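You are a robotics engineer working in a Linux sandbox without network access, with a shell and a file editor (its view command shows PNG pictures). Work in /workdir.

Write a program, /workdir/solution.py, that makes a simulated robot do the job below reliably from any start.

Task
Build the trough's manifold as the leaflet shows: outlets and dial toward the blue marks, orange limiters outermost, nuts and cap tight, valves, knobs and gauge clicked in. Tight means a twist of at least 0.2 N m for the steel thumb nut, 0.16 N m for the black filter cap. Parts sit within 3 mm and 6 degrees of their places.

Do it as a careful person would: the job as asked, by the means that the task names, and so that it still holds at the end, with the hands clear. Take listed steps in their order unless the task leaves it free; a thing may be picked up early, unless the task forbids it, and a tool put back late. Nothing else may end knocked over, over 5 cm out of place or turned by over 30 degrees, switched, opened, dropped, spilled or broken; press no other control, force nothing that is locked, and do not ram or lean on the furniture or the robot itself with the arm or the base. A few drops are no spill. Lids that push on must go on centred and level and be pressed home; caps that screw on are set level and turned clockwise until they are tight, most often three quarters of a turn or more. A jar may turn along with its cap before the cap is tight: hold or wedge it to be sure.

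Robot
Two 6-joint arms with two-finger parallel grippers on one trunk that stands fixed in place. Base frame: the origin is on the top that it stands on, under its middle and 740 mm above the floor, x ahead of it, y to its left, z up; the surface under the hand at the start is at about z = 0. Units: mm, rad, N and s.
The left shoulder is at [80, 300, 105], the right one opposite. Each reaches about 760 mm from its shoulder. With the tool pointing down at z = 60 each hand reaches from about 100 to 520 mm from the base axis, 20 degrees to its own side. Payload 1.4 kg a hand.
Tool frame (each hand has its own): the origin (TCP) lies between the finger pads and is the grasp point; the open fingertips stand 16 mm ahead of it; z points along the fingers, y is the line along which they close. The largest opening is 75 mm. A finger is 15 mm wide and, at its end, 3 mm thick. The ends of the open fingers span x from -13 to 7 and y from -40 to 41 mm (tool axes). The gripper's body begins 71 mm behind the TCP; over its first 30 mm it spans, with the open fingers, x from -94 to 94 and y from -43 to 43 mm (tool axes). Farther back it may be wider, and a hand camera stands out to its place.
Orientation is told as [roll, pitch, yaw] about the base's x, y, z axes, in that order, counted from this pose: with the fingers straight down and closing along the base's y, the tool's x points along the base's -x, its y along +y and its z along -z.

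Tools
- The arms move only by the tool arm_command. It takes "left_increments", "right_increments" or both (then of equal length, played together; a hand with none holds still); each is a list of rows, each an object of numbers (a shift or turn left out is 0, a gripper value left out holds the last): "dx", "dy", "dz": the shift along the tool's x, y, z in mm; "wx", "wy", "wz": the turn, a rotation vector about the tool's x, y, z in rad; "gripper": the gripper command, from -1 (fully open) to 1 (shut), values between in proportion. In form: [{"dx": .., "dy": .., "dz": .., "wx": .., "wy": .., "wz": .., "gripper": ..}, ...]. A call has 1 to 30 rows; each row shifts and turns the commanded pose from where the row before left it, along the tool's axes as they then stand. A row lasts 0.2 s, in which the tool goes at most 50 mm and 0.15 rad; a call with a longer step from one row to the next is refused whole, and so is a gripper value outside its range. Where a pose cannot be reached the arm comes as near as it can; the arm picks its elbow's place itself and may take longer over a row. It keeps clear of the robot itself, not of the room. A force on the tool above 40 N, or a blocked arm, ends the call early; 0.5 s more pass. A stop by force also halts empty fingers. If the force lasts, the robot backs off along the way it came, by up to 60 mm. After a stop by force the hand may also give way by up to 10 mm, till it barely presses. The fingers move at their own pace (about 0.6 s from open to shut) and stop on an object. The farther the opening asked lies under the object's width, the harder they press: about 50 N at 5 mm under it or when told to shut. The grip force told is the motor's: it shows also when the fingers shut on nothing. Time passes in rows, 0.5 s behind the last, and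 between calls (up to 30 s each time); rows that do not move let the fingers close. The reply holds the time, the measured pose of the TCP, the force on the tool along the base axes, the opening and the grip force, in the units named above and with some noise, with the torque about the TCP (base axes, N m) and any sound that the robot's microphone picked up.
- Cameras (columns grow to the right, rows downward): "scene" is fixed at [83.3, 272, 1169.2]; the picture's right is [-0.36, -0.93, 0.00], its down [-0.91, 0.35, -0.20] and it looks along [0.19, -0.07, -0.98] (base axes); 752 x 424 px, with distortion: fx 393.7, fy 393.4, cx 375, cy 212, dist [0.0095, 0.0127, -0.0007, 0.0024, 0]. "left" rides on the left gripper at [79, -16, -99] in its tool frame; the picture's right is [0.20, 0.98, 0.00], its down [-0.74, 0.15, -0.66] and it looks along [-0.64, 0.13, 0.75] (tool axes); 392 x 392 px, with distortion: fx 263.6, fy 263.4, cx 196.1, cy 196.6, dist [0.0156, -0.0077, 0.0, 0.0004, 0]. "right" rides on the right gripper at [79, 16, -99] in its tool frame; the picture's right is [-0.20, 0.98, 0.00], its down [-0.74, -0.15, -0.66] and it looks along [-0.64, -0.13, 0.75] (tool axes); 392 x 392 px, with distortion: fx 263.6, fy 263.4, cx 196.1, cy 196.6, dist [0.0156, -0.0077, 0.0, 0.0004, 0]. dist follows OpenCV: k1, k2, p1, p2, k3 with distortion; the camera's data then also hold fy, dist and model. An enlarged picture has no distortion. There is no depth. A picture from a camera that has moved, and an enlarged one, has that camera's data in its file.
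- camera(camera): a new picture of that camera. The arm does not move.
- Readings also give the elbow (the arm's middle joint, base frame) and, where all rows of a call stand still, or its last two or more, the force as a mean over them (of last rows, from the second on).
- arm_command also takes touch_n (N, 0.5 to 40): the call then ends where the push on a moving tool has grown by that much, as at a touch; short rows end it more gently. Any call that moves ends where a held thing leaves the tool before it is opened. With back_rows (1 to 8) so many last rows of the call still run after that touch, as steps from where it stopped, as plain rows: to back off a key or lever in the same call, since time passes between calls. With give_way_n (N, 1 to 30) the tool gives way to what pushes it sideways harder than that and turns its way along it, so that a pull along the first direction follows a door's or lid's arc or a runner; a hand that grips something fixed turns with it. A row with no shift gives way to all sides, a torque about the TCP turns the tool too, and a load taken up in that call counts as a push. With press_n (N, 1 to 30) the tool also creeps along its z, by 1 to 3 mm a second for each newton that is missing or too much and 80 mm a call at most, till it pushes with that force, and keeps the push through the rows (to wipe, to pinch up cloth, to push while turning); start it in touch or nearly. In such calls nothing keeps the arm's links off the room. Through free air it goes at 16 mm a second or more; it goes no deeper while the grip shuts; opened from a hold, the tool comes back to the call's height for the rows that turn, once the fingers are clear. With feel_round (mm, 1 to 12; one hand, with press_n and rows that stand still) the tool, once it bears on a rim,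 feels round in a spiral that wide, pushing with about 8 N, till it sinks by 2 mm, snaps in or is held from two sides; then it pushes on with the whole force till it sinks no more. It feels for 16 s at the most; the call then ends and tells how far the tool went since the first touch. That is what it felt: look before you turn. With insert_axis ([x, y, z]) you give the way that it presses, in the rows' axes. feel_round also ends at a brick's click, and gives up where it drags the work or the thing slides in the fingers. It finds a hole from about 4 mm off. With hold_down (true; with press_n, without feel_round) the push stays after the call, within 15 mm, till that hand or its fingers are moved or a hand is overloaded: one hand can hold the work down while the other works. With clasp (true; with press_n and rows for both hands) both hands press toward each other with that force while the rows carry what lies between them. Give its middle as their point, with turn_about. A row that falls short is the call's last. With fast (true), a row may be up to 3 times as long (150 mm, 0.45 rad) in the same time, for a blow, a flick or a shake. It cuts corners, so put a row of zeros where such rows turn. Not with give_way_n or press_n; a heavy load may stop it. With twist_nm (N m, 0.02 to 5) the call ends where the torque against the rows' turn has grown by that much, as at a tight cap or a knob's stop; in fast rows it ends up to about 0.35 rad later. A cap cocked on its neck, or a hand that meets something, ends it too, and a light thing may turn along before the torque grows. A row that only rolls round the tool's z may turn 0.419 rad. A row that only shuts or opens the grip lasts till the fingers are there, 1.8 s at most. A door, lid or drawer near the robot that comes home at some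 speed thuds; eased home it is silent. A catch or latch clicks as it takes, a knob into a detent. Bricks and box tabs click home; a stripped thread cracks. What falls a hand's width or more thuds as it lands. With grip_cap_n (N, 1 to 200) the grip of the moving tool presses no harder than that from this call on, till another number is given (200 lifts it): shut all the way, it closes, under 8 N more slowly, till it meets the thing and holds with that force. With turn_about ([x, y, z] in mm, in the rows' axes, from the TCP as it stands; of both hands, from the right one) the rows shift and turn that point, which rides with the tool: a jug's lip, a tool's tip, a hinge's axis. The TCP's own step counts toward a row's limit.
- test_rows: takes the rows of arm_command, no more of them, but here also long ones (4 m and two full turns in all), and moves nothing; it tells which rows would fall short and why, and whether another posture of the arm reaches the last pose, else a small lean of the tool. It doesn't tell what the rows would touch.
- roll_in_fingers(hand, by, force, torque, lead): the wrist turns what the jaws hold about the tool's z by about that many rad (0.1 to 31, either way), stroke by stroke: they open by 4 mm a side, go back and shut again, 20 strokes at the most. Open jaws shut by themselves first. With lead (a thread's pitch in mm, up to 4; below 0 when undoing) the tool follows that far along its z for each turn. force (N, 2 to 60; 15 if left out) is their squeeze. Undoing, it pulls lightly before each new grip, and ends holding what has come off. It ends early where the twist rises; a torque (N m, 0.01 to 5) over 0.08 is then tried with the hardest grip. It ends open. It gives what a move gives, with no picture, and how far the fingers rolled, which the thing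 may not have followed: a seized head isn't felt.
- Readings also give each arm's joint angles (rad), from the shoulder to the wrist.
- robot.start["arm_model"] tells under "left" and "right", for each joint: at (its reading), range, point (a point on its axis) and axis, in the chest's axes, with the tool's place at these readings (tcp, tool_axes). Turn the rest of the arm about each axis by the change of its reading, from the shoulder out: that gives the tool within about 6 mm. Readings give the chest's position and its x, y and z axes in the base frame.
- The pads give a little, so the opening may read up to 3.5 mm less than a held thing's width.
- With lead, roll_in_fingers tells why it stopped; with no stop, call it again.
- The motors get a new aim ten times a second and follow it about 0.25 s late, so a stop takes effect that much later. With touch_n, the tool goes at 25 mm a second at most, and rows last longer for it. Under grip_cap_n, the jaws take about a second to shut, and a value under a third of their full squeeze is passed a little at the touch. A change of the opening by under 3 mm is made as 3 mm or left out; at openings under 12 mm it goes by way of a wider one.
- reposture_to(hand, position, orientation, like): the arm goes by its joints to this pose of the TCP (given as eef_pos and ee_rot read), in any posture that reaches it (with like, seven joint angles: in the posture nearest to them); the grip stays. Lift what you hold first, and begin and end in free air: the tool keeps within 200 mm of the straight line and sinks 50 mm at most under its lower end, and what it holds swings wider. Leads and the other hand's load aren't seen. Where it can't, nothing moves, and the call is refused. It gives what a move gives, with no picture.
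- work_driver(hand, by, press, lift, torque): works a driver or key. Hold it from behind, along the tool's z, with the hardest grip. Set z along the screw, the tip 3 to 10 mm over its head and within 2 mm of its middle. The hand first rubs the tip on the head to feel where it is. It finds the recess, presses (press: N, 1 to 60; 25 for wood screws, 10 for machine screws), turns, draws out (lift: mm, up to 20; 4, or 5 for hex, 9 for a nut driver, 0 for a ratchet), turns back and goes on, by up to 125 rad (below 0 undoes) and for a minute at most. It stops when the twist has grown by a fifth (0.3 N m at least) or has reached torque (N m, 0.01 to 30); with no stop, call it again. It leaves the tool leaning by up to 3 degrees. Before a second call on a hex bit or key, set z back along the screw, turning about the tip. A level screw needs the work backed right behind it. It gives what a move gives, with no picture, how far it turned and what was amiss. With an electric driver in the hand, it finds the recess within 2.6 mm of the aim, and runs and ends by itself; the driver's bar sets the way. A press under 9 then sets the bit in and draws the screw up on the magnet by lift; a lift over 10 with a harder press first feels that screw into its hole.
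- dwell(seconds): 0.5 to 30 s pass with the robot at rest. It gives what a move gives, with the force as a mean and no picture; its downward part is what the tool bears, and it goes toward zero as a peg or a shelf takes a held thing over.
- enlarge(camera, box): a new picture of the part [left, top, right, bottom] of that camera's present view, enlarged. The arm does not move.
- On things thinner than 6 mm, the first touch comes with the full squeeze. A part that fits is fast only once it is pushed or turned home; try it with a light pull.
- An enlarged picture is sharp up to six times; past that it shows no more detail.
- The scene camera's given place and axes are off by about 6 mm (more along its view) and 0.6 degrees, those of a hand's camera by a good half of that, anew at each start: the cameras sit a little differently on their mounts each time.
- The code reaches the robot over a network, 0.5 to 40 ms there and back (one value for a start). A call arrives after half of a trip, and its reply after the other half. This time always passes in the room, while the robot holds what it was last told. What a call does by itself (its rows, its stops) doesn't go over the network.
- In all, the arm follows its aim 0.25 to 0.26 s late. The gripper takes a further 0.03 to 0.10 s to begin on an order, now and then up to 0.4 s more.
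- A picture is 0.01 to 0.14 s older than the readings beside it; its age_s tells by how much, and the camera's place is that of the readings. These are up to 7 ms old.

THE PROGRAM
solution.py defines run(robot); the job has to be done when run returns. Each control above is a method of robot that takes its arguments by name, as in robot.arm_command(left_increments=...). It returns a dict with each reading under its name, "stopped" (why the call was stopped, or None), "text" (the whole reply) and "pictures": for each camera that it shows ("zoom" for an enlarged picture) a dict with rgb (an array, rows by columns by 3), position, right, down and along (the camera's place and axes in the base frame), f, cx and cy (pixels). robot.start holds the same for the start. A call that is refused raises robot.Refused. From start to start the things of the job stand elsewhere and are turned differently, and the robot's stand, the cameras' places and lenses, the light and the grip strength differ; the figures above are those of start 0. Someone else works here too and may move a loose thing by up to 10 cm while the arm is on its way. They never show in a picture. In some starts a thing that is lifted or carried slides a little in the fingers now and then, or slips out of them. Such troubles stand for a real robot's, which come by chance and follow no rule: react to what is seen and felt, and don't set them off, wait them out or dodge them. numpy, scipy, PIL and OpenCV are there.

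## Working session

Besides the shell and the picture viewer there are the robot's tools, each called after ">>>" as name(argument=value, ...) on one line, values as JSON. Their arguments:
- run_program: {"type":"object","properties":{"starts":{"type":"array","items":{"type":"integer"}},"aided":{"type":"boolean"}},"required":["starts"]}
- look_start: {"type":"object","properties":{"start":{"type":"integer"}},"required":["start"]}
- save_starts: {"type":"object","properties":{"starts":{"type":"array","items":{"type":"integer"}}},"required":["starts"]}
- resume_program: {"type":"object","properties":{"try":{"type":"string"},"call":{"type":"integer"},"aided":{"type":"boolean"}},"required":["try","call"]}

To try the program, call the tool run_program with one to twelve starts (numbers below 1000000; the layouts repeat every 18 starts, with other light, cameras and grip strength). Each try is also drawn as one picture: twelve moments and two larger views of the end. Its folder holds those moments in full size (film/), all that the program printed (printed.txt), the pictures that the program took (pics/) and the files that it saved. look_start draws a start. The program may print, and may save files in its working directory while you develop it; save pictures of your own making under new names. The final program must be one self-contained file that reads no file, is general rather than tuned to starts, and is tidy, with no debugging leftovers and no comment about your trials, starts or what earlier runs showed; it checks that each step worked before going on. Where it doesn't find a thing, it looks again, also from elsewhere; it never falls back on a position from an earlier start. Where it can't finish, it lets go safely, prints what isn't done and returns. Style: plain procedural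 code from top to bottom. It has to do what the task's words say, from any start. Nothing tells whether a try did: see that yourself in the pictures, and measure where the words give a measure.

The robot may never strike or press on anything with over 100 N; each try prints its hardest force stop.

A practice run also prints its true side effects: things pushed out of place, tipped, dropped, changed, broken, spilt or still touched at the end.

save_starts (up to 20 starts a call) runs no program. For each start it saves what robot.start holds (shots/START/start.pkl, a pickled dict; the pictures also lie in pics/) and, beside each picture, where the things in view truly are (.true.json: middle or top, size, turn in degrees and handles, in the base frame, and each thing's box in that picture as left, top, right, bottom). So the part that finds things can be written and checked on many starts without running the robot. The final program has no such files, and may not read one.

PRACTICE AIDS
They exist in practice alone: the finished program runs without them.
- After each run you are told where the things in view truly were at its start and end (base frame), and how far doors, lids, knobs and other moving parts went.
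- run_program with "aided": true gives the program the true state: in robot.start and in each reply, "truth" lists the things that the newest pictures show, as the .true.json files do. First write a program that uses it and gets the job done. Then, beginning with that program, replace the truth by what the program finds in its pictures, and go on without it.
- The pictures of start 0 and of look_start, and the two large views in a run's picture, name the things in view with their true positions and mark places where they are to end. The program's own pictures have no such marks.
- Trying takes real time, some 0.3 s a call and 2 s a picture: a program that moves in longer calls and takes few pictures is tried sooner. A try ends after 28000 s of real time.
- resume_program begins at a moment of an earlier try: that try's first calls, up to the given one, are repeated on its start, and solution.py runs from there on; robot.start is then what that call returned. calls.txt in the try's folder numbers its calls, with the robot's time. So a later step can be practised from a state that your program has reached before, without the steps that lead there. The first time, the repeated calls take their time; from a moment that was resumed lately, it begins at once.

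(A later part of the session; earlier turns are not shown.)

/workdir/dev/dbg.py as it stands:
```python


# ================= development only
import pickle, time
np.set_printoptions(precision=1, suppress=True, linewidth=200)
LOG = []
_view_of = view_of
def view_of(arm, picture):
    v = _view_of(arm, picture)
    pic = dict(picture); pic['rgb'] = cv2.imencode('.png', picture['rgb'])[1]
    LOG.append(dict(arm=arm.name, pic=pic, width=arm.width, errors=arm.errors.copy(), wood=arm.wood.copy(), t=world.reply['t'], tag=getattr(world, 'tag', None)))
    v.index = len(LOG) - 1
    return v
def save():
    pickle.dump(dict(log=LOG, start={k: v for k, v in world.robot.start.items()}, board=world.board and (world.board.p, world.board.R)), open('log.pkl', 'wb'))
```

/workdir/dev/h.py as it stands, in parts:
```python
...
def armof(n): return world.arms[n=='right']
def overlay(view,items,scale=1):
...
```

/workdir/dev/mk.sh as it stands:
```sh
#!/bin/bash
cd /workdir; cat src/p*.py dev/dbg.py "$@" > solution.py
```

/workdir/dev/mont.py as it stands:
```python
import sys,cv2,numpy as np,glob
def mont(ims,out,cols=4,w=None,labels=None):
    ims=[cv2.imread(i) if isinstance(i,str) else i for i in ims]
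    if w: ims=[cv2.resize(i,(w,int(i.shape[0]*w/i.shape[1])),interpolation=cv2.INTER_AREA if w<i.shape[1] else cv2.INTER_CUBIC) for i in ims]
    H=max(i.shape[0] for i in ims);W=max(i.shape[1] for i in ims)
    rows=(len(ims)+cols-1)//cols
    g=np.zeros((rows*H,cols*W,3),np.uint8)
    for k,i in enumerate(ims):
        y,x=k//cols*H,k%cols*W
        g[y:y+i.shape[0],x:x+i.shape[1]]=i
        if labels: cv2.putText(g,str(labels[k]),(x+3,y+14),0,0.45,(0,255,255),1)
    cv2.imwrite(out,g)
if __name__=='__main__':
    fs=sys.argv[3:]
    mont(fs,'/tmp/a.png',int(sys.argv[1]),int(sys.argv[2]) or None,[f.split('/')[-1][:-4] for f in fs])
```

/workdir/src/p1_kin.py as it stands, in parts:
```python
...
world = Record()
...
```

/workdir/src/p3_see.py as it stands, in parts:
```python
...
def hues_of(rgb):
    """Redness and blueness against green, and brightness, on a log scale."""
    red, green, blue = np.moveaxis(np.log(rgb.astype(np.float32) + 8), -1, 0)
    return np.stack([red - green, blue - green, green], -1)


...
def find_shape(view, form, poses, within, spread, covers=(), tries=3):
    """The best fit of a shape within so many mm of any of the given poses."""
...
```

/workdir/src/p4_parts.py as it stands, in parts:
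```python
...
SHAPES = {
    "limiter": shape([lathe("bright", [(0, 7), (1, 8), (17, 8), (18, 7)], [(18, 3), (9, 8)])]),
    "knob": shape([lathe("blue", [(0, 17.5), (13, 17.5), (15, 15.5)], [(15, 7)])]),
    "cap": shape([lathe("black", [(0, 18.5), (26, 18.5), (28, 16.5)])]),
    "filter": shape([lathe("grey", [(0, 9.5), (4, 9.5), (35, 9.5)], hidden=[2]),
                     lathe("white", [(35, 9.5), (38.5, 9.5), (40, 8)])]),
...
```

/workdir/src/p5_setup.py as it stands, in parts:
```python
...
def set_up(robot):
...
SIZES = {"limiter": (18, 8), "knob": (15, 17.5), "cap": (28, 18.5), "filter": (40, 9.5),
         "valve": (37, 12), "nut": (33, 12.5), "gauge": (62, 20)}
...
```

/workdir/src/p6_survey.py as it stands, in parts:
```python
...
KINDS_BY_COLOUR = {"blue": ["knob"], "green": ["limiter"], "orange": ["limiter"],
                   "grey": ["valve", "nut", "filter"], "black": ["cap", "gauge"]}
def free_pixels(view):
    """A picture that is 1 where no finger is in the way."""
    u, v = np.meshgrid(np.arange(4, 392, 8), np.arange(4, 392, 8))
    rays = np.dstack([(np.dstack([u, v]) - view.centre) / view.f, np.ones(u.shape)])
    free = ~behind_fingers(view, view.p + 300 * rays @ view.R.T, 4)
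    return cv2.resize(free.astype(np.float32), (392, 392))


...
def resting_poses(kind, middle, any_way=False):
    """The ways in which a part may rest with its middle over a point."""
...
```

>>> run_program(starts=[0,1,5,8,11,17])

```text
start 0: the program ran to its end; ended at 110 s after 260 calls; force stops 0; side effects: none; picture: runs/013_start0/film.png
truly, at the start (base frame, mm): brass manifold pipe middle [487.0, 276.0, 27.0], turned -89.0 degrees; mesh filter middle [218.0, 644.0, 20.0], turned 132.0 degrees; orange flow limiter middle [511.0, 34.0, 9.0], turned 4.0 degrees; green flow limiter middle [199.0, 125.0, 9.0], turned 92.0 degrees; green flow limiter middle [152.0, -199.0, 9.0], turned -82.0 degrees; orange flow limiter middle [233.0, -52.0, 9.0], turned 38.0 degrees; steel thumb nut middle [320.0, 562.0, 11.0], turned 80.0 degrees; steel thumb nut middle [222.0, 587.0, 11.0], turned 164.0 degrees; black filter cap middle [311.0, 714.0, 14.0], turned 152.0 degrees; white valve head middle [409.0, 210.0, 12.0], turned -177.0 degrees; blue valve knob middle [250.0, -158.0, 8.0], turned -70.0 degrees; white valve head middle [162.0, -280.0, 12.0], turned -141.0 degrees; blue valve knob middle [596.0, -27.0, 8.0], turned -4.0 degrees; white valve head middle [211.0, 183.0, 12.0], turned -10.0 degrees; blue valve knob middle [563.0, -135.0, 8.0], turned -134.0 degrees; white valve head middle [285.0, -9.0, 12.0], turned 51.0 degrees
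truly, at the end (base frame, mm): brass manifold pipe middle [487.0, 276.0, 27.0], turned -89.0 degrees; mesh filter middle [218.0, 644.0, 20.0], turned 132.0 degrees; orange flow limiter middle [511.0, 34.0, 9.0], turned 4.0 degrees; green flow limiter middle [199.0, 125.0, 9.0], turned 92.0 degrees; green flow limiter middle [152.0, -199.0, 9.0], turned -82.0 degrees; orange flow limiter middle [233.0, -52.0, 9.0], turned 38.0 degrees; steel thumb nut middle [320.0, 562.0, 11.0], turned 80.0 degrees; steel thumb nut middle [222.0, 587.0, 11.0], turned 164.0 degrees; black filter cap middle [311.0, 714.0, 14.0], turned 152.0 degrees; white valve head middle [409.0, 210.0, 12.0], turned -177.0 degrees; blue valve knob middle [250.0, -158.0, 8.0], turned -70.0 degrees; white valve head middle [162.0, -280.0, 12.0], turned -141.0 degrees; blue valve knob middle [596.0, -27.0, 8.0], turned -4.0 degrees; white valve head middle [211.0, 183.0, 12.0], turned -10.0 degrees; blue valve knob middle [563.0, -135.0, 8.0], turned -134.0 degrees; white valve head middle [285.0, -9.0, 12.0], turned 51.0 degrees
board 1.4819663 0.10471975511965978 [322.5 267.5   0. ]
left 483 1260 1240 0.18082594871520996
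0 183 183.0; 1 177 177.0; 2 181 158.5; 3 174 129.2; 4 154 101.5; 5 147 96.2; 6 154 94.4; 7 119 73.1; 8 141 71.8; 9 181 61.1; right 449 1260 813 0.13993501663208008
0 174 174.0; 1 173 149.0; 2 167 120.5; 3 124 111.2; 4 106 87.6; 5 159 54.8; 6 78 51.0; 7 143 44.8; 8 124 34.0; 9 137 28.8;

start 1: the program ran to its end; ended at 106 s after 256 calls; force stops 0; side effects: none; picture: runs/013_start1/film.png
truly, at the start (base frame, mm): brass manifold pipe middle [416.0, 334.0, 27.0], turned -98.0 degrees; orange flow limiter middle [391.0, 99.0, 9.0], turned 97.0 degrees; green flow limiter middle [157.0, 320.0, 9.0], turned -65.0 degrees; green flow limiter middle [121.0, 200.0, 9.0], turned -112.0 degrees; orange flow limiter middle [-12.0, 149.0, 9.0], turned -118.0 degrees; steel thumb nut middle [158.0, 770.0, 11.0], turned 65.0 degrees; steel thumb nut middle [118.0, 581.0, 11.0], turned -137.0 degrees; black filter cap middle [536.0, 608.0, 14.0], turned -173.0 degrees; white valve head middle [329.0, 50.0, 15.0], turned -159.0 degrees; blue valve knob middle [505.0, -59.0, 8.0], turned 70.0 degrees; white valve head middle [164.0, 46.0, 12.0], turned -180.0 degrees; blue valve knob middle [56.0, -161.0, 8.0], turned -39.0 degrees; white valve head middle [96.0, 119.0, 12.0], turned -36.0 degrees; white valve head middle [303.0, -168.0, 12.0], turned 15.0 degrees; blue valve knob middle [456.0, -147.0, 8.0], turned 8.0 degrees; pressure gauge middle [290.0, 602.0, 11.0], turned -146.0 degrees
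truly, at the end (base frame, mm): brass manifold pipe middle [416.0, 334.0, 27.0], turned -98.0 degrees; orange flow limiter middle [391.0, 99.0, 9.0], turned 97.0 degrees; green flow limiter middle [157.0, 320.0, 9.0], turned -65.0 degrees; green flow limiter middle [121.0, 200.0, 9.0], turned -112.0 degrees; orange flow limiter middle [-12.0, 149.0, 9.0], turned -118.0 degrees; steel thumb nut middle [158.0, 770.0, 11.0], turned 65.0 degrees; steel thumb nut middle [118.0, 581.0, 11.0], turned -137.0 degrees; white valve head middle [329.0, 50.0, 15.0], turned -159.0 degrees; blue valve knob middle [505.0, -59.0, 8.0], turned 70.0 degrees; white valve head middle [164.0, 46.0, 12.0], turned -180.0 degrees; blue valve knob middle [56.0, -161.0, 8.0], turned -39.0 degrees; white valve head middle [96.0, 119.0, 12.0], turned -36.0 degrees; blue valve knob middle [491.0, 64.0, 8.0], turned 76.0 degrees; white valve head middle [303.0, -168.0, 12.0], turned 15.0 degrees; blue valve knob middle [456.0, -147.0, 8.0], turned 8.0 degrees; pressure gauge middle [290.0, 602.0, 11.0], turned -146.0 degrees
board 1.5374222 0.05235987755982989 [272.5 285.    0. ]
left 468 1172 1165 0.14643049240112305
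0 183 183.0; 1 175 175.0; 2 182 159.5; 3 167 122.2; 4 153 100.5; 5 151 100.2; 6 119 93.5; 7 135 62.2; 8 171 59.4; 9 137 52.1; right 397 1172 729 0.13431501388549805
0 168 168.0; 1 167 141.5; 2 161 118.2; 3 113 100.2; 4 127 76.4; 5 158 54.0; 6 65 40.1; 7 123 33.8; 8 154 32.6; 9 52 22.8;

start 5: the program ran to its end; ended at 107 s after 258 calls; force stops 0; side effects: none; picture: runs/013_start5/film.png
truly, at the start (base frame, mm): brass manifold pipe middle [460.0, 314.0, 27.0], turned 83.0 degrees; mesh filter middle [480.0, 620.0, 20.0], turned 171.0 degrees; orange flow limiter middle [598.0, -35.0, 9.0], turned -139.0 degrees; green flow limiter middle [108.0, -60.0, 9.0], turned -30.0 degrees; green flow limiter middle [593.0, -97.0, 9.0], turned -48.0 degrees; orange flow limiter middle [474.0, -198.0, 9.0], turned -108.0 degrees; steel thumb nut middle [344.0, 729.0, 11.0], turned 62.0 degrees; white valve head middle [148.0, 117.0, 12.0], turned -66.0 degrees; blue valve knob middle [266.0, -139.0, 8.0], turned 139.0 degrees; white valve head middle [230.0, -29.0, 12.0], turned 180.0 degrees; blue valve knob middle [75.0, 119.0, 8.0], turned -161.0 degrees; white valve head middle [379.0, -171.0, 15.0], turned -168.0 degrees; blue valve knob middle [468.0, 42.0, 8.0], turned 26.0 degrees; white valve head middle [481.0, -70.0, 12.0], turned -115.0 degrees; blue valve knob middle [315.0, -41.0, 8.0], turned 144.0 degrees; pressure gauge middle [226.0, 560.0, 11.0], turned 180.0 degrees
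truly, at the end (base frame, mm): brass manifold pipe middle [460.0, 314.0, 27.0], turned 83.0 degrees; mesh filter middle [480.0, 620.0, 20.0], turned 171.0 degrees; orange flow limiter middle [598.0, -35.0, 9.0], turned -139.0 degrees; green flow limiter middle [108.0, -60.0, 9.0], turned -30.0 degrees; green flow limiter middle [593.0, -97.0, 9.0], turned -48.0 degrees; orange flow limiter middle [474.0, -198.0, 9.0], turned -108.0 degrees; steel thumb nut middle [344.0, 729.0, 11.0], turned 62.0 degrees; black filter cap middle [309.0, 584.0, 14.0], turned -6.0 degrees; white valve head middle [148.0, 117.0, 12.0], turned -66.0 degrees; white valve head middle [230.0, -29.0, 12.0], turned 180.0 degrees; blue valve knob middle [75.0, 119.0, 8.0], turned -161.0 degrees; white valve head middle [379.0, -171.0, 15.0], turned -168.0 degrees; blue valve knob middle [468.0, 42.0, 8.0], turned 26.0 degrees; white valve head middle [481.0, -70.0, 12.0], turned -115.0 degrees; air nozzle middle [255.0, -410.0, 21.0], turned -90.0 degrees; manifold board middle [327.0, 260.0, 18.0], turned -90.0 degrees
board 1.5087037 0.0 [327.5 250.    0. ]
left 482 1294 1277 0.16335320472717285
0 189 189.0; 1 174 173.2; 2 179 166.2; 3 155 137.8; 4 149 104.8; 5 140 97.2; 6 180 91.3; 7 98 69.3; 8 174 59.2; 9 129 58.5; right 411 1294 811 0.1376934051513672
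0 174 174.0; 1 173 149.8; 2 167 120.5; 3 130 117.2; 4 112 94.4; 5 159 54.8; 6 129 53.5; 7 124 34.3; 8 152 33.6; 9 163 27.4;

start 8: the program ran to its end; ended at 111 s after 262 calls; force stops 0; side effects: none; picture: runs/013_start8/film.png
truly, at the start (base frame, mm): brass manifold pipe middle [464.0, 183.0, 27.0], turned -96.0 degrees; orange flow limiter middle [591.0, -204.0, 9.0], turned 85.0 degrees; green flow limiter middle [242.0, -281.0, 9.0], turned 80.0 degrees; green flow limiter middle [491.0, -97.0, 9.0], turned -77.0 degrees; orange flow limiter middle [484.0, -219.0, 9.0], turned 118.0 degrees; steel thumb nut middle [262.0, 434.0, 11.0], turned -35.0 degrees; steel thumb nut middle [405.0, 522.0, 11.0], turned -112.0 degrees; black filter cap middle [390.0, 617.0, 14.0], turned 147.0 degrees; white valve head middle [74.0, -102.0, 12.0], turned -139.0 degrees; blue valve knob middle [203.0, -214.0, 8.0], turned -56.0 degrees; white valve head middle [661.0, -171.0, 12.0], turned 21.0 degrees; white valve head middle [173.0, 155.0, 12.0], turned -126.0 degrees; blue valve knob middle [483.0, -46.0, 8.0], turned 157.0 degrees; white valve head middle [224.0, -84.0, 12.0], turned -47.0 degrees; blue valve knob middle [277.0, -193.0, 8.0], turned 174.0 degrees; pressure gauge middle [337.0, 433.0, 11.0], turned -171.0 degrees
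truly, at the end (base frame, mm): brass manifold pipe middle [464.0, 183.0, 27.0], turned -96.0 degrees; mesh filter middle [487.0, 411.0, 20.0], turned -8.0 degrees; orange flow limiter middle [591.0, -204.0, 9.0], turned 85.0 degrees; green flow limiter middle [242.0, -281.0, 9.0], turned 80.0 degrees; green flow limiter middle [491.0, -97.0, 9.0], turned -77.0 degrees; orange flow limiter middle [484.0, -219.0, 9.0], turned 118.0 degrees; steel thumb nut middle [262.0, 434.0, 11.0], turned -35.0 degrees; steel thumb nut middle [405.0, 522.0, 11.0], turned -112.0 degrees; black filter cap middle [390.0, 617.0, 14.0], turned 147.0 degrees; blue valve knob middle [203.0, -214.0, 8.0], turned -56.0 degrees; white valve head middle [661.0, -171.0, 12.0], turned 21.0 degrees; blue valve knob middle [224.0, -15.0, 8.0], turned -90.0 degrees; white valve head middle [173.0, 155.0, 12.0], turned -126.0 degrees; blue valve knob middle [483.0, -46.0, 8.0], turned 157.0 degrees; white valve head middle [224.0, -84.0, 12.0], turned -47.0 degrees; blue valve knob middle [277.0, -193.0, 8.0], turned 174.0 degrees
board 1.4710495 0.05235987755982989 [325. 160.   0.]
left 439 1267 1225 0.14340710639953613
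0 188 188.0; 1 176 176.0; 2 157 144.2; 3 183 123.8; 4 139 96.1; 5 156 88.9; 6 126 84.2; 7 125 80.8; 8 151 60.4; 9 120 59.1; right 456 1267 901 0.15424704551696777
0 175 175.0; 1 170 163.2; 2 169 120.8; 3 151 110.1; 4 173 87.6; 5 144 78.7; 6 111 66.7; 7 159 46.9; 8 149 41.6; 9 123 33.8;

start 11: the program ran to its end; ended at 105 s after 260 calls; force stops 0; side effects: none; picture: runs/013_start11/film.png
truly, at the start (base frame, mm): brass manifold pipe middle [453.0, -134.0, 27.0], turned -97.0 degrees; mesh filter middle [72.0, 30.0, 20.0], turned -13.0 degrees; green flow limiter middle [551.0, -407.0, 9.0], turned -79.0 degrees; green flow limiter middle [202.0, -395.0, 9.0], turned 7.0 degrees; orange flow limiter middle [200.0, -430.0, 9.0], turned 60.0 degrees; steel thumb nut middle [312.0, 171.0, 11.0], turned 76.0 degrees; black filter cap middle [376.0, 244.0, 14.0], turned 130.0 degrees; white valve head middle [268.0, -383.0, 12.0], turned -150.0 degrees; blue valve knob middle [494.0, -369.0, 8.0], turned -163.0 degrees; white valve head middle [265.0, -450.0, 12.0], turned 80.0 degrees; blue valve knob middle [238.0, -568.0, 8.0], turned -52.0 degrees; blue valve knob middle [324.0, -602.0, 8.0], turned 180.0 degrees; white valve head middle [544.0, -466.0, 12.0], turned -42.0 degrees; blue valve knob middle [526.0, -537.0, 8.0], turned 112.0 degrees; pressure gauge middle [478.0, 240.0, 11.0], turned 5.0 degrees; air nozzle middle [255.0, -810.0, 21.0], turned -90.0 degrees
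truly, at the end (base frame, mm): brass manifold pipe middle [453.0, -134.0, 27.0], turned -97.0 degrees; mesh filter middle [72.0, 30.0, 20.0], turned -13.0 degrees; green flow limiter middle [551.0, -407.0, 9.0], turned -79.0 degrees; green flow limiter middle [202.0, -395.0, 9.0], turned 7.0 degrees; orange flow limiter middle [200.0, -430.0, 9.0], turned 60.0 degrees; steel thumb nut middle [540.0, 88.0, 11.0], turned -58.0 degrees; steel thumb nut middle [312.0, 171.0, 11.0], turned 76.0 degrees; black filter cap middle [376.0, 244.0, 14.0], turned 130.0 degrees; white valve head middle [268.0, -383.0, 12.0], turned -150.0 degrees; blue valve knob middle [494.0, -369.0, 8.0], turned -163.0 degrees; white valve head middle [265.0, -450.0, 12.0], turned 80.0 degrees; blue valve knob middle [238.0, -568.0, 8.0], turned -52.0 degrees; blue valve knob middle [324.0, -602.0, 8.0], turned 180.0 degrees; white valve head middle [544.0, -466.0, 12.0], turned -42.0 degrees; blue valve knob middle [526.0, -537.0, 8.0], turned 112.0 degrees; pressure gauge middle [478.0, 240.0, 11.0], turned 5.0 degrees
board 1.4660813 0.0 [ 327.5 -135.     0. ]
left 183 1280 887 0.1100623607635498
0 183 183.0; 1 172 155.5; 2 146 131.0; 3 131 88.4; 4 173 82.2; 5 172 72.5; 6 105 57.8; 7 108 48.6; 8 114 40.3; 9 94 40.0; right 496 1280 1223 0.18137121200561523
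0 208 208.0; 1 174 165.8; 2 167 136.4; 3 167 134.0; 4 157 112.0; 5 111 108.0; 6 176 83.7; 7 153 66.0; 8 84 63.8; 9 118 48.6;

start 17: the program ran to its end; ended at 110 s after 261 calls; force stops 0; side effects: none; picture: runs/013_start17/film.png
truly, at the start (base frame, mm): brass manifold pipe middle [481.0, -16.0, 27.0], turned -91.0 degrees; mesh filter middle [337.0, 307.0, 20.0], turned -67.0 degrees; orange flow limiter middle [134.0, -254.0, 9.0], turned 131.0 degrees; green flow limiter middle [410.0, -187.0, 9.0], turned -164.0 degrees; green flow limiter middle [559.0, -268.0, 9.0], turned -54.0 degrees; orange flow limiter middle [546.0, -386.0, 9.0], turned 75.0 degrees; steel thumb nut middle [443.0, 219.0, 11.0], turned 157.0 degrees; steel thumb nut middle [288.0, 299.0, 11.0], turned -98.0 degrees; black filter cap middle [190.0, 170.0, 14.0], turned 4.0 degrees; white valve head middle [216.0, -197.0, 12.0], turned 3.0 degrees; blue valve knob middle [518.0, -497.0, 8.0], turned -63.0 degrees; white valve head middle [624.0, -349.0, 12.0], turned -168.0 degrees; blue valve knob middle [154.0, -455.0, 8.0], turned -81.0 degrees; white valve head middle [478.0, -346.0, 12.0], turned -103.0 degrees; blue valve knob middle [296.0, -310.0, 8.0], turned -40.0 degrees; white valve head middle [623.0, -424.0, 12.0], turned 159.0 degrees
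truly, at the end (base frame, mm): brass manifold pipe middle [481.0, -16.0, 27.0], turned -91.0 degrees; mesh filter middle [337.0, 307.0, 20.0], turned -67.0 degrees; orange flow limiter middle [134.0, -254.0, 9.0], turned 131.0 degrees; green flow limiter middle [410.0, -187.0, 9.0], turned -164.0 degrees; green flow limiter middle [559.0, -268.0, 9.0], turned -54.0 degrees; orange flow limiter middle [546.0, -386.0, 9.0], turned 75.0 degrees; steel thumb nut middle [443.0, 219.0, 11.0], turned 157.0 degrees; steel thumb nut middle [288.0, 299.0, 11.0], turned -98.0 degrees; black filter cap middle [190.0, 170.0, 14.0], turned 4.0 degrees; white valve head middle [216.0, -197.0, 12.0], turned 3.0 degrees; blue valve knob middle [518.0, -497.0, 8.0], turned -63.0 degrees; white valve head middle [624.0, -349.0, 12.0], turned -168.0 degrees; blue valve knob middle [154.0, -455.0, 8.0], turned -81.0 degrees; white valve head middle [478.0, -346.0, 12.0], turned -103.0 degrees; blue valve knob middle [296.0, -310.0, 8.0], turned -40.0 degrees; white valve head middle [623.0, -424.0, 12.0], turned 159.0 degrees
board 1.2808791 -0.05235987755982989 [307.5 -37.5   0. ]
left 287 1233 1011 0.13782358169555664
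0 184 184.0; 1 164 147.5; 2 153 144.0; 3 171 93.8; 4 130 87.4; 5 173 73.7; 6 81 68.2; 7 124 59.1; 8 107 48.5; 9 106 44.3; right 466 1233 1078 0.16325998306274414
0 208 208.0; 1 178 178.0; 2 173 141.5; 3 167 115.4; 4 141 108.0; 5 173 80.7; 6 125 77.9; 7 162 59.0; 8 159 47.5; 9 74 45.3;
```

```bash
cd /workdir
cat >> src/p6_survey.py <<'E'


def middle_of(kind, p, R):
    return p + R[:, 2] * SIZES[kind][0] / 2


def identify(view, kinds, place, doubt, any_way=False):
    """The part of one of these kinds that rests near a place in a close-up, or None."""
    fits = []
    for kind in kinds:
        fit = find_shape(view, SHAPES[kind], resting_poses(kind, place, any_way), 12 + doubt,
                         [15, 15, 2 + doubt, 0.03 + doubt / 200, 0.03 + doubt / 200, 0.3])
        fit.kind = kind
        fits.append(fit)
    return max(fits, key=lambda fit: fit.share * (0.5 + fit.colour) * min(fit.count, 200) ** 0.3)
E
cat >> dev/h.py <<'E'
def load(run):
    d=pickle.load(open(f'/workdir/runs/{run}/log.pkl','rb'))
    set_up(Record(start=d['start']))
    if d['board']: world.board=Record(p=d['board'][0],R=d['board'][1])
    world.log=d['log'];world.d=d;return d['log']
def getview(i,keep=False):
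    e=world.log[i];arm=armof(e['arm']);arm.width=e['width'];arm.wood=e['wood']
    if not keep: arm.errors=e['errors'].copy()
    v=view_of(arm,dict(e['pic'],rgb=cv2.imdecode(e['pic']['rgb'],1)));v.index=i;v.tag=e['tag'];return v
E
cat > /tmp/t.py <<'E'
exec(open('/workdir/dev/h.py').read())
s=int(sys.argv[1])
L=load(f'013_start{s}');out=[];ims=[];lab=[];t=time.time()
for i,e in enumerate(L):
    if e['tag'] and e['tag'][0]=='spot':
        v=getview(i);_,col,pl,sc,_=e['tag']
        f=identify(v,KINDS_BY_COLOUR[col],pl,15)
        out.append((i,f))
        ims.append(overlay(v,[(SHAPES[f.kind],f.p,f.R)]));lab.append('%d %s %.2f %.2f %.2f'%(i,f.kind[:3],f.share,f.colour,sc))
print(len(out),time.time()-t)
pickle.dump(out,open(f'/tmp/fits{s}.pkl','wb'))
o=np.argsort([-f.share for _,f in out])
mont([ims[k] for k in o],f'/tmp/a{s}.png',12,165,[lab[k] for k in o])
E
sed -i 's/0,0.45,(0,255,255),1/0,0.38,(0,255,255),1/' dev/mont.py
export OMP_NUM_THREADS=1; (for s in 0 5 11; do python /tmp/t.py $s; done) & (for s in 1 8 17; do python /tmp/t.py $s; done); wait
```

```text
175 35.889153242111206
178 37.811503410339355
180 37.97139883041382
177 39.1542694568634
179 36.750454902648926
180 40.955219984054565
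```

View /tmp/a1.png

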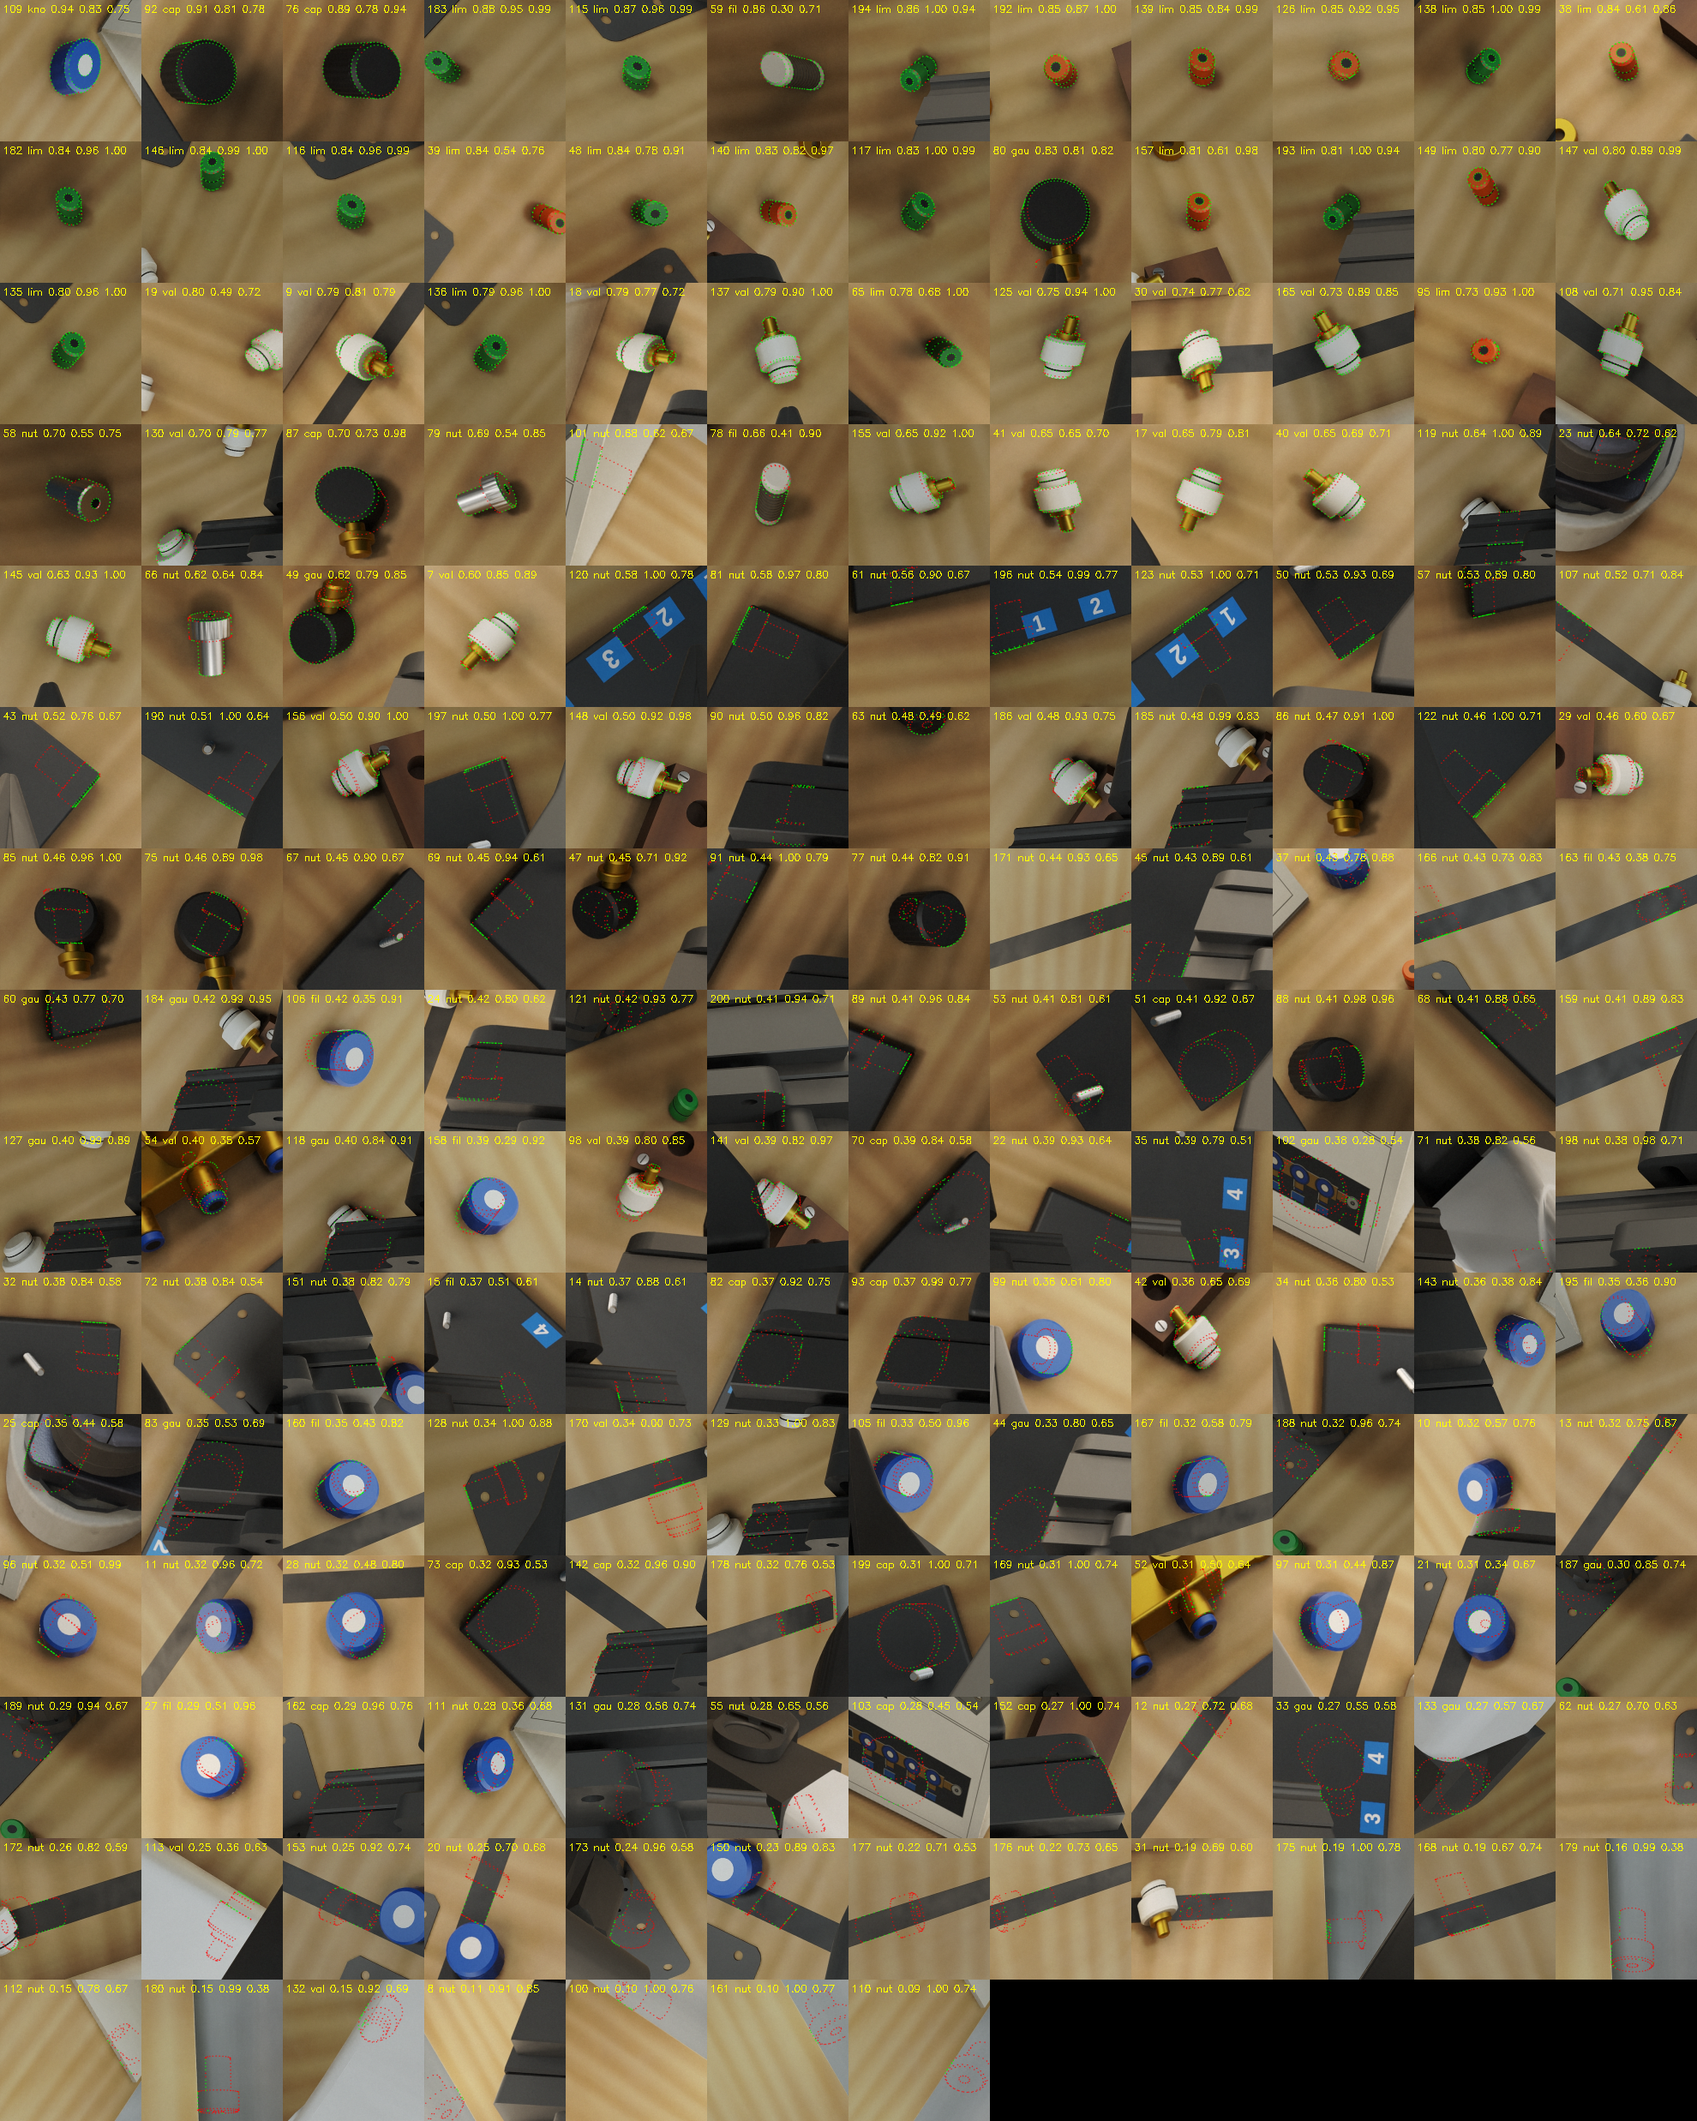

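```bash
cd /workdir; cat > /tmp/t.py <<'E'
exec(open('/workdir/dev/h.py').read())
L=load('013_start1')
for i in (27,106,96,99,111,160,109,120,35,21,17,66,58,81,107,139,38,39,183):
    v=getview(i);h=hues_of(cv2.GaussianBlur(v.rgb,(0,0),2))-v.arm.wood
    d=(h[...,1]-h[...,0])[100:300,100:300];r=h[100:300,100:300,0]
    print(i,v.arm.name,v.arm.wood,'b-a',np.percentile(d,[50,90,97,99.5]),'a',np.percentile(r,[.5,3,97,99.5]))
ims=[]
for i in [i for i,e in enumerate(L) if e['tag']==('survey',)][::3][:6]:
    v=getview(i);im=v.rgb[:,:,::-1].copy();m=free_pixels(v)>.5
    cs,_=cv2.findContours(m.astype(np.uint8),cv2.RETR_LIST,cv2.CHAIN_APPROX_NONE);cv2.drawContours(im,cs,-1,(0,0,255),1);ims.append(im)
mont(ims,'/tmp/a.png',3,392)
E
python /tmp/t.py
```

```text
27 left [ 0.13 -0.29  5.16] b-a [0.44 1.21 1.67 1.87] a [-0.83 -0.7   0.13  0.15]
106 right [ 0.14 -0.31  4.96] b-a [0.44 1.36 1.49 1.97] a [-0.86 -0.6   0.04  0.12]
96 left [ 0.16 -0.32  5.06] b-a [0.41 1.31 1.57 1.8 ] a [-0.72 -0.61  0.12  0.14]
99 left [ 0.16 -0.32  5.06] b-a [0.09 1.17 1.38 1.77] a [-0.72 -0.54  0.02  0.03]
111 right [ 0.14 -0.31  4.96] b-a [0.25 1.72 1.82 2.  ] a [-0.89 -0.84  0.09  0.11]
160 right [ 0.14 -0.33  4.91] b-a [0.47 1.21 1.71 1.96] a [-0.84 -0.68  0.06  0.08]
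109 right [ 0.14 -0.31  4.96] b-a [0.02 1.73 1.83 2.03] a [-0.91 -0.85  0.09  0.11]
120 right [ 0.15 -0.33  4.89] b-a [0.56 1.95 1.99 2.02] a [-1.2  -1.18  0.07  0.08]
35 left [ 0.13 -0.29  5.16] b-a [0.4  0.89 1.67 1.7 ] a [-0.99 -0.97 -0.09 -0.06]
21 left [ 0.14 -0.29  5.14] b-a [0.73 1.5  1.66 1.88] a [-0.8  -0.69  0.11  0.15]
17 left [ 0.14 -0.29  5.14] b-a [-0.2   0.36  0.37  0.38] a [-0.12 -0.12  0.21  0.3 ]
66 left [ 0.15 -0.3   5.11] b-a [-0.19  0.41  0.43  0.45] a [-0.17 -0.15  0.14  0.15]
58 left [ 0.15 -0.3   5.12] b-a [-0.23  0.39  0.66  0.69] a [-0.31 -0.29  0.15  0.16]
81 left [ 0.16 -0.31  5.09] b-a [0.47 0.47 0.49 0.5 ] a [-0.2  -0.19  0.1   0.12]
107 right [ 0.14 -0.31  4.96] b-a [0.04 0.45 0.46 0.46] a [-0.17 -0.17  0.02  0.02]
139 right [ 0.15 -0.34  4.88] b-a [-0.1  -0.02  0.01  0.43] a [-0.12 -0.01  0.88  0.94]
38 left [ 0.13 -0.28  5.17] b-a [-0.18 -0.09 -0.05  0.18] a [-0.03  0.03  0.87  0.94]
39 left [ 0.13 -0.28  5.17] b-a [-0.14 -0.08 -0.06 -0.03] a [0.03 0.03 0.14 0.28]
183 right [ 0.14 -0.32  4.91] b-a [-0.05 -0.01 -0.    0.01] a [-0.02 -0.01  0.09  0.12]
```

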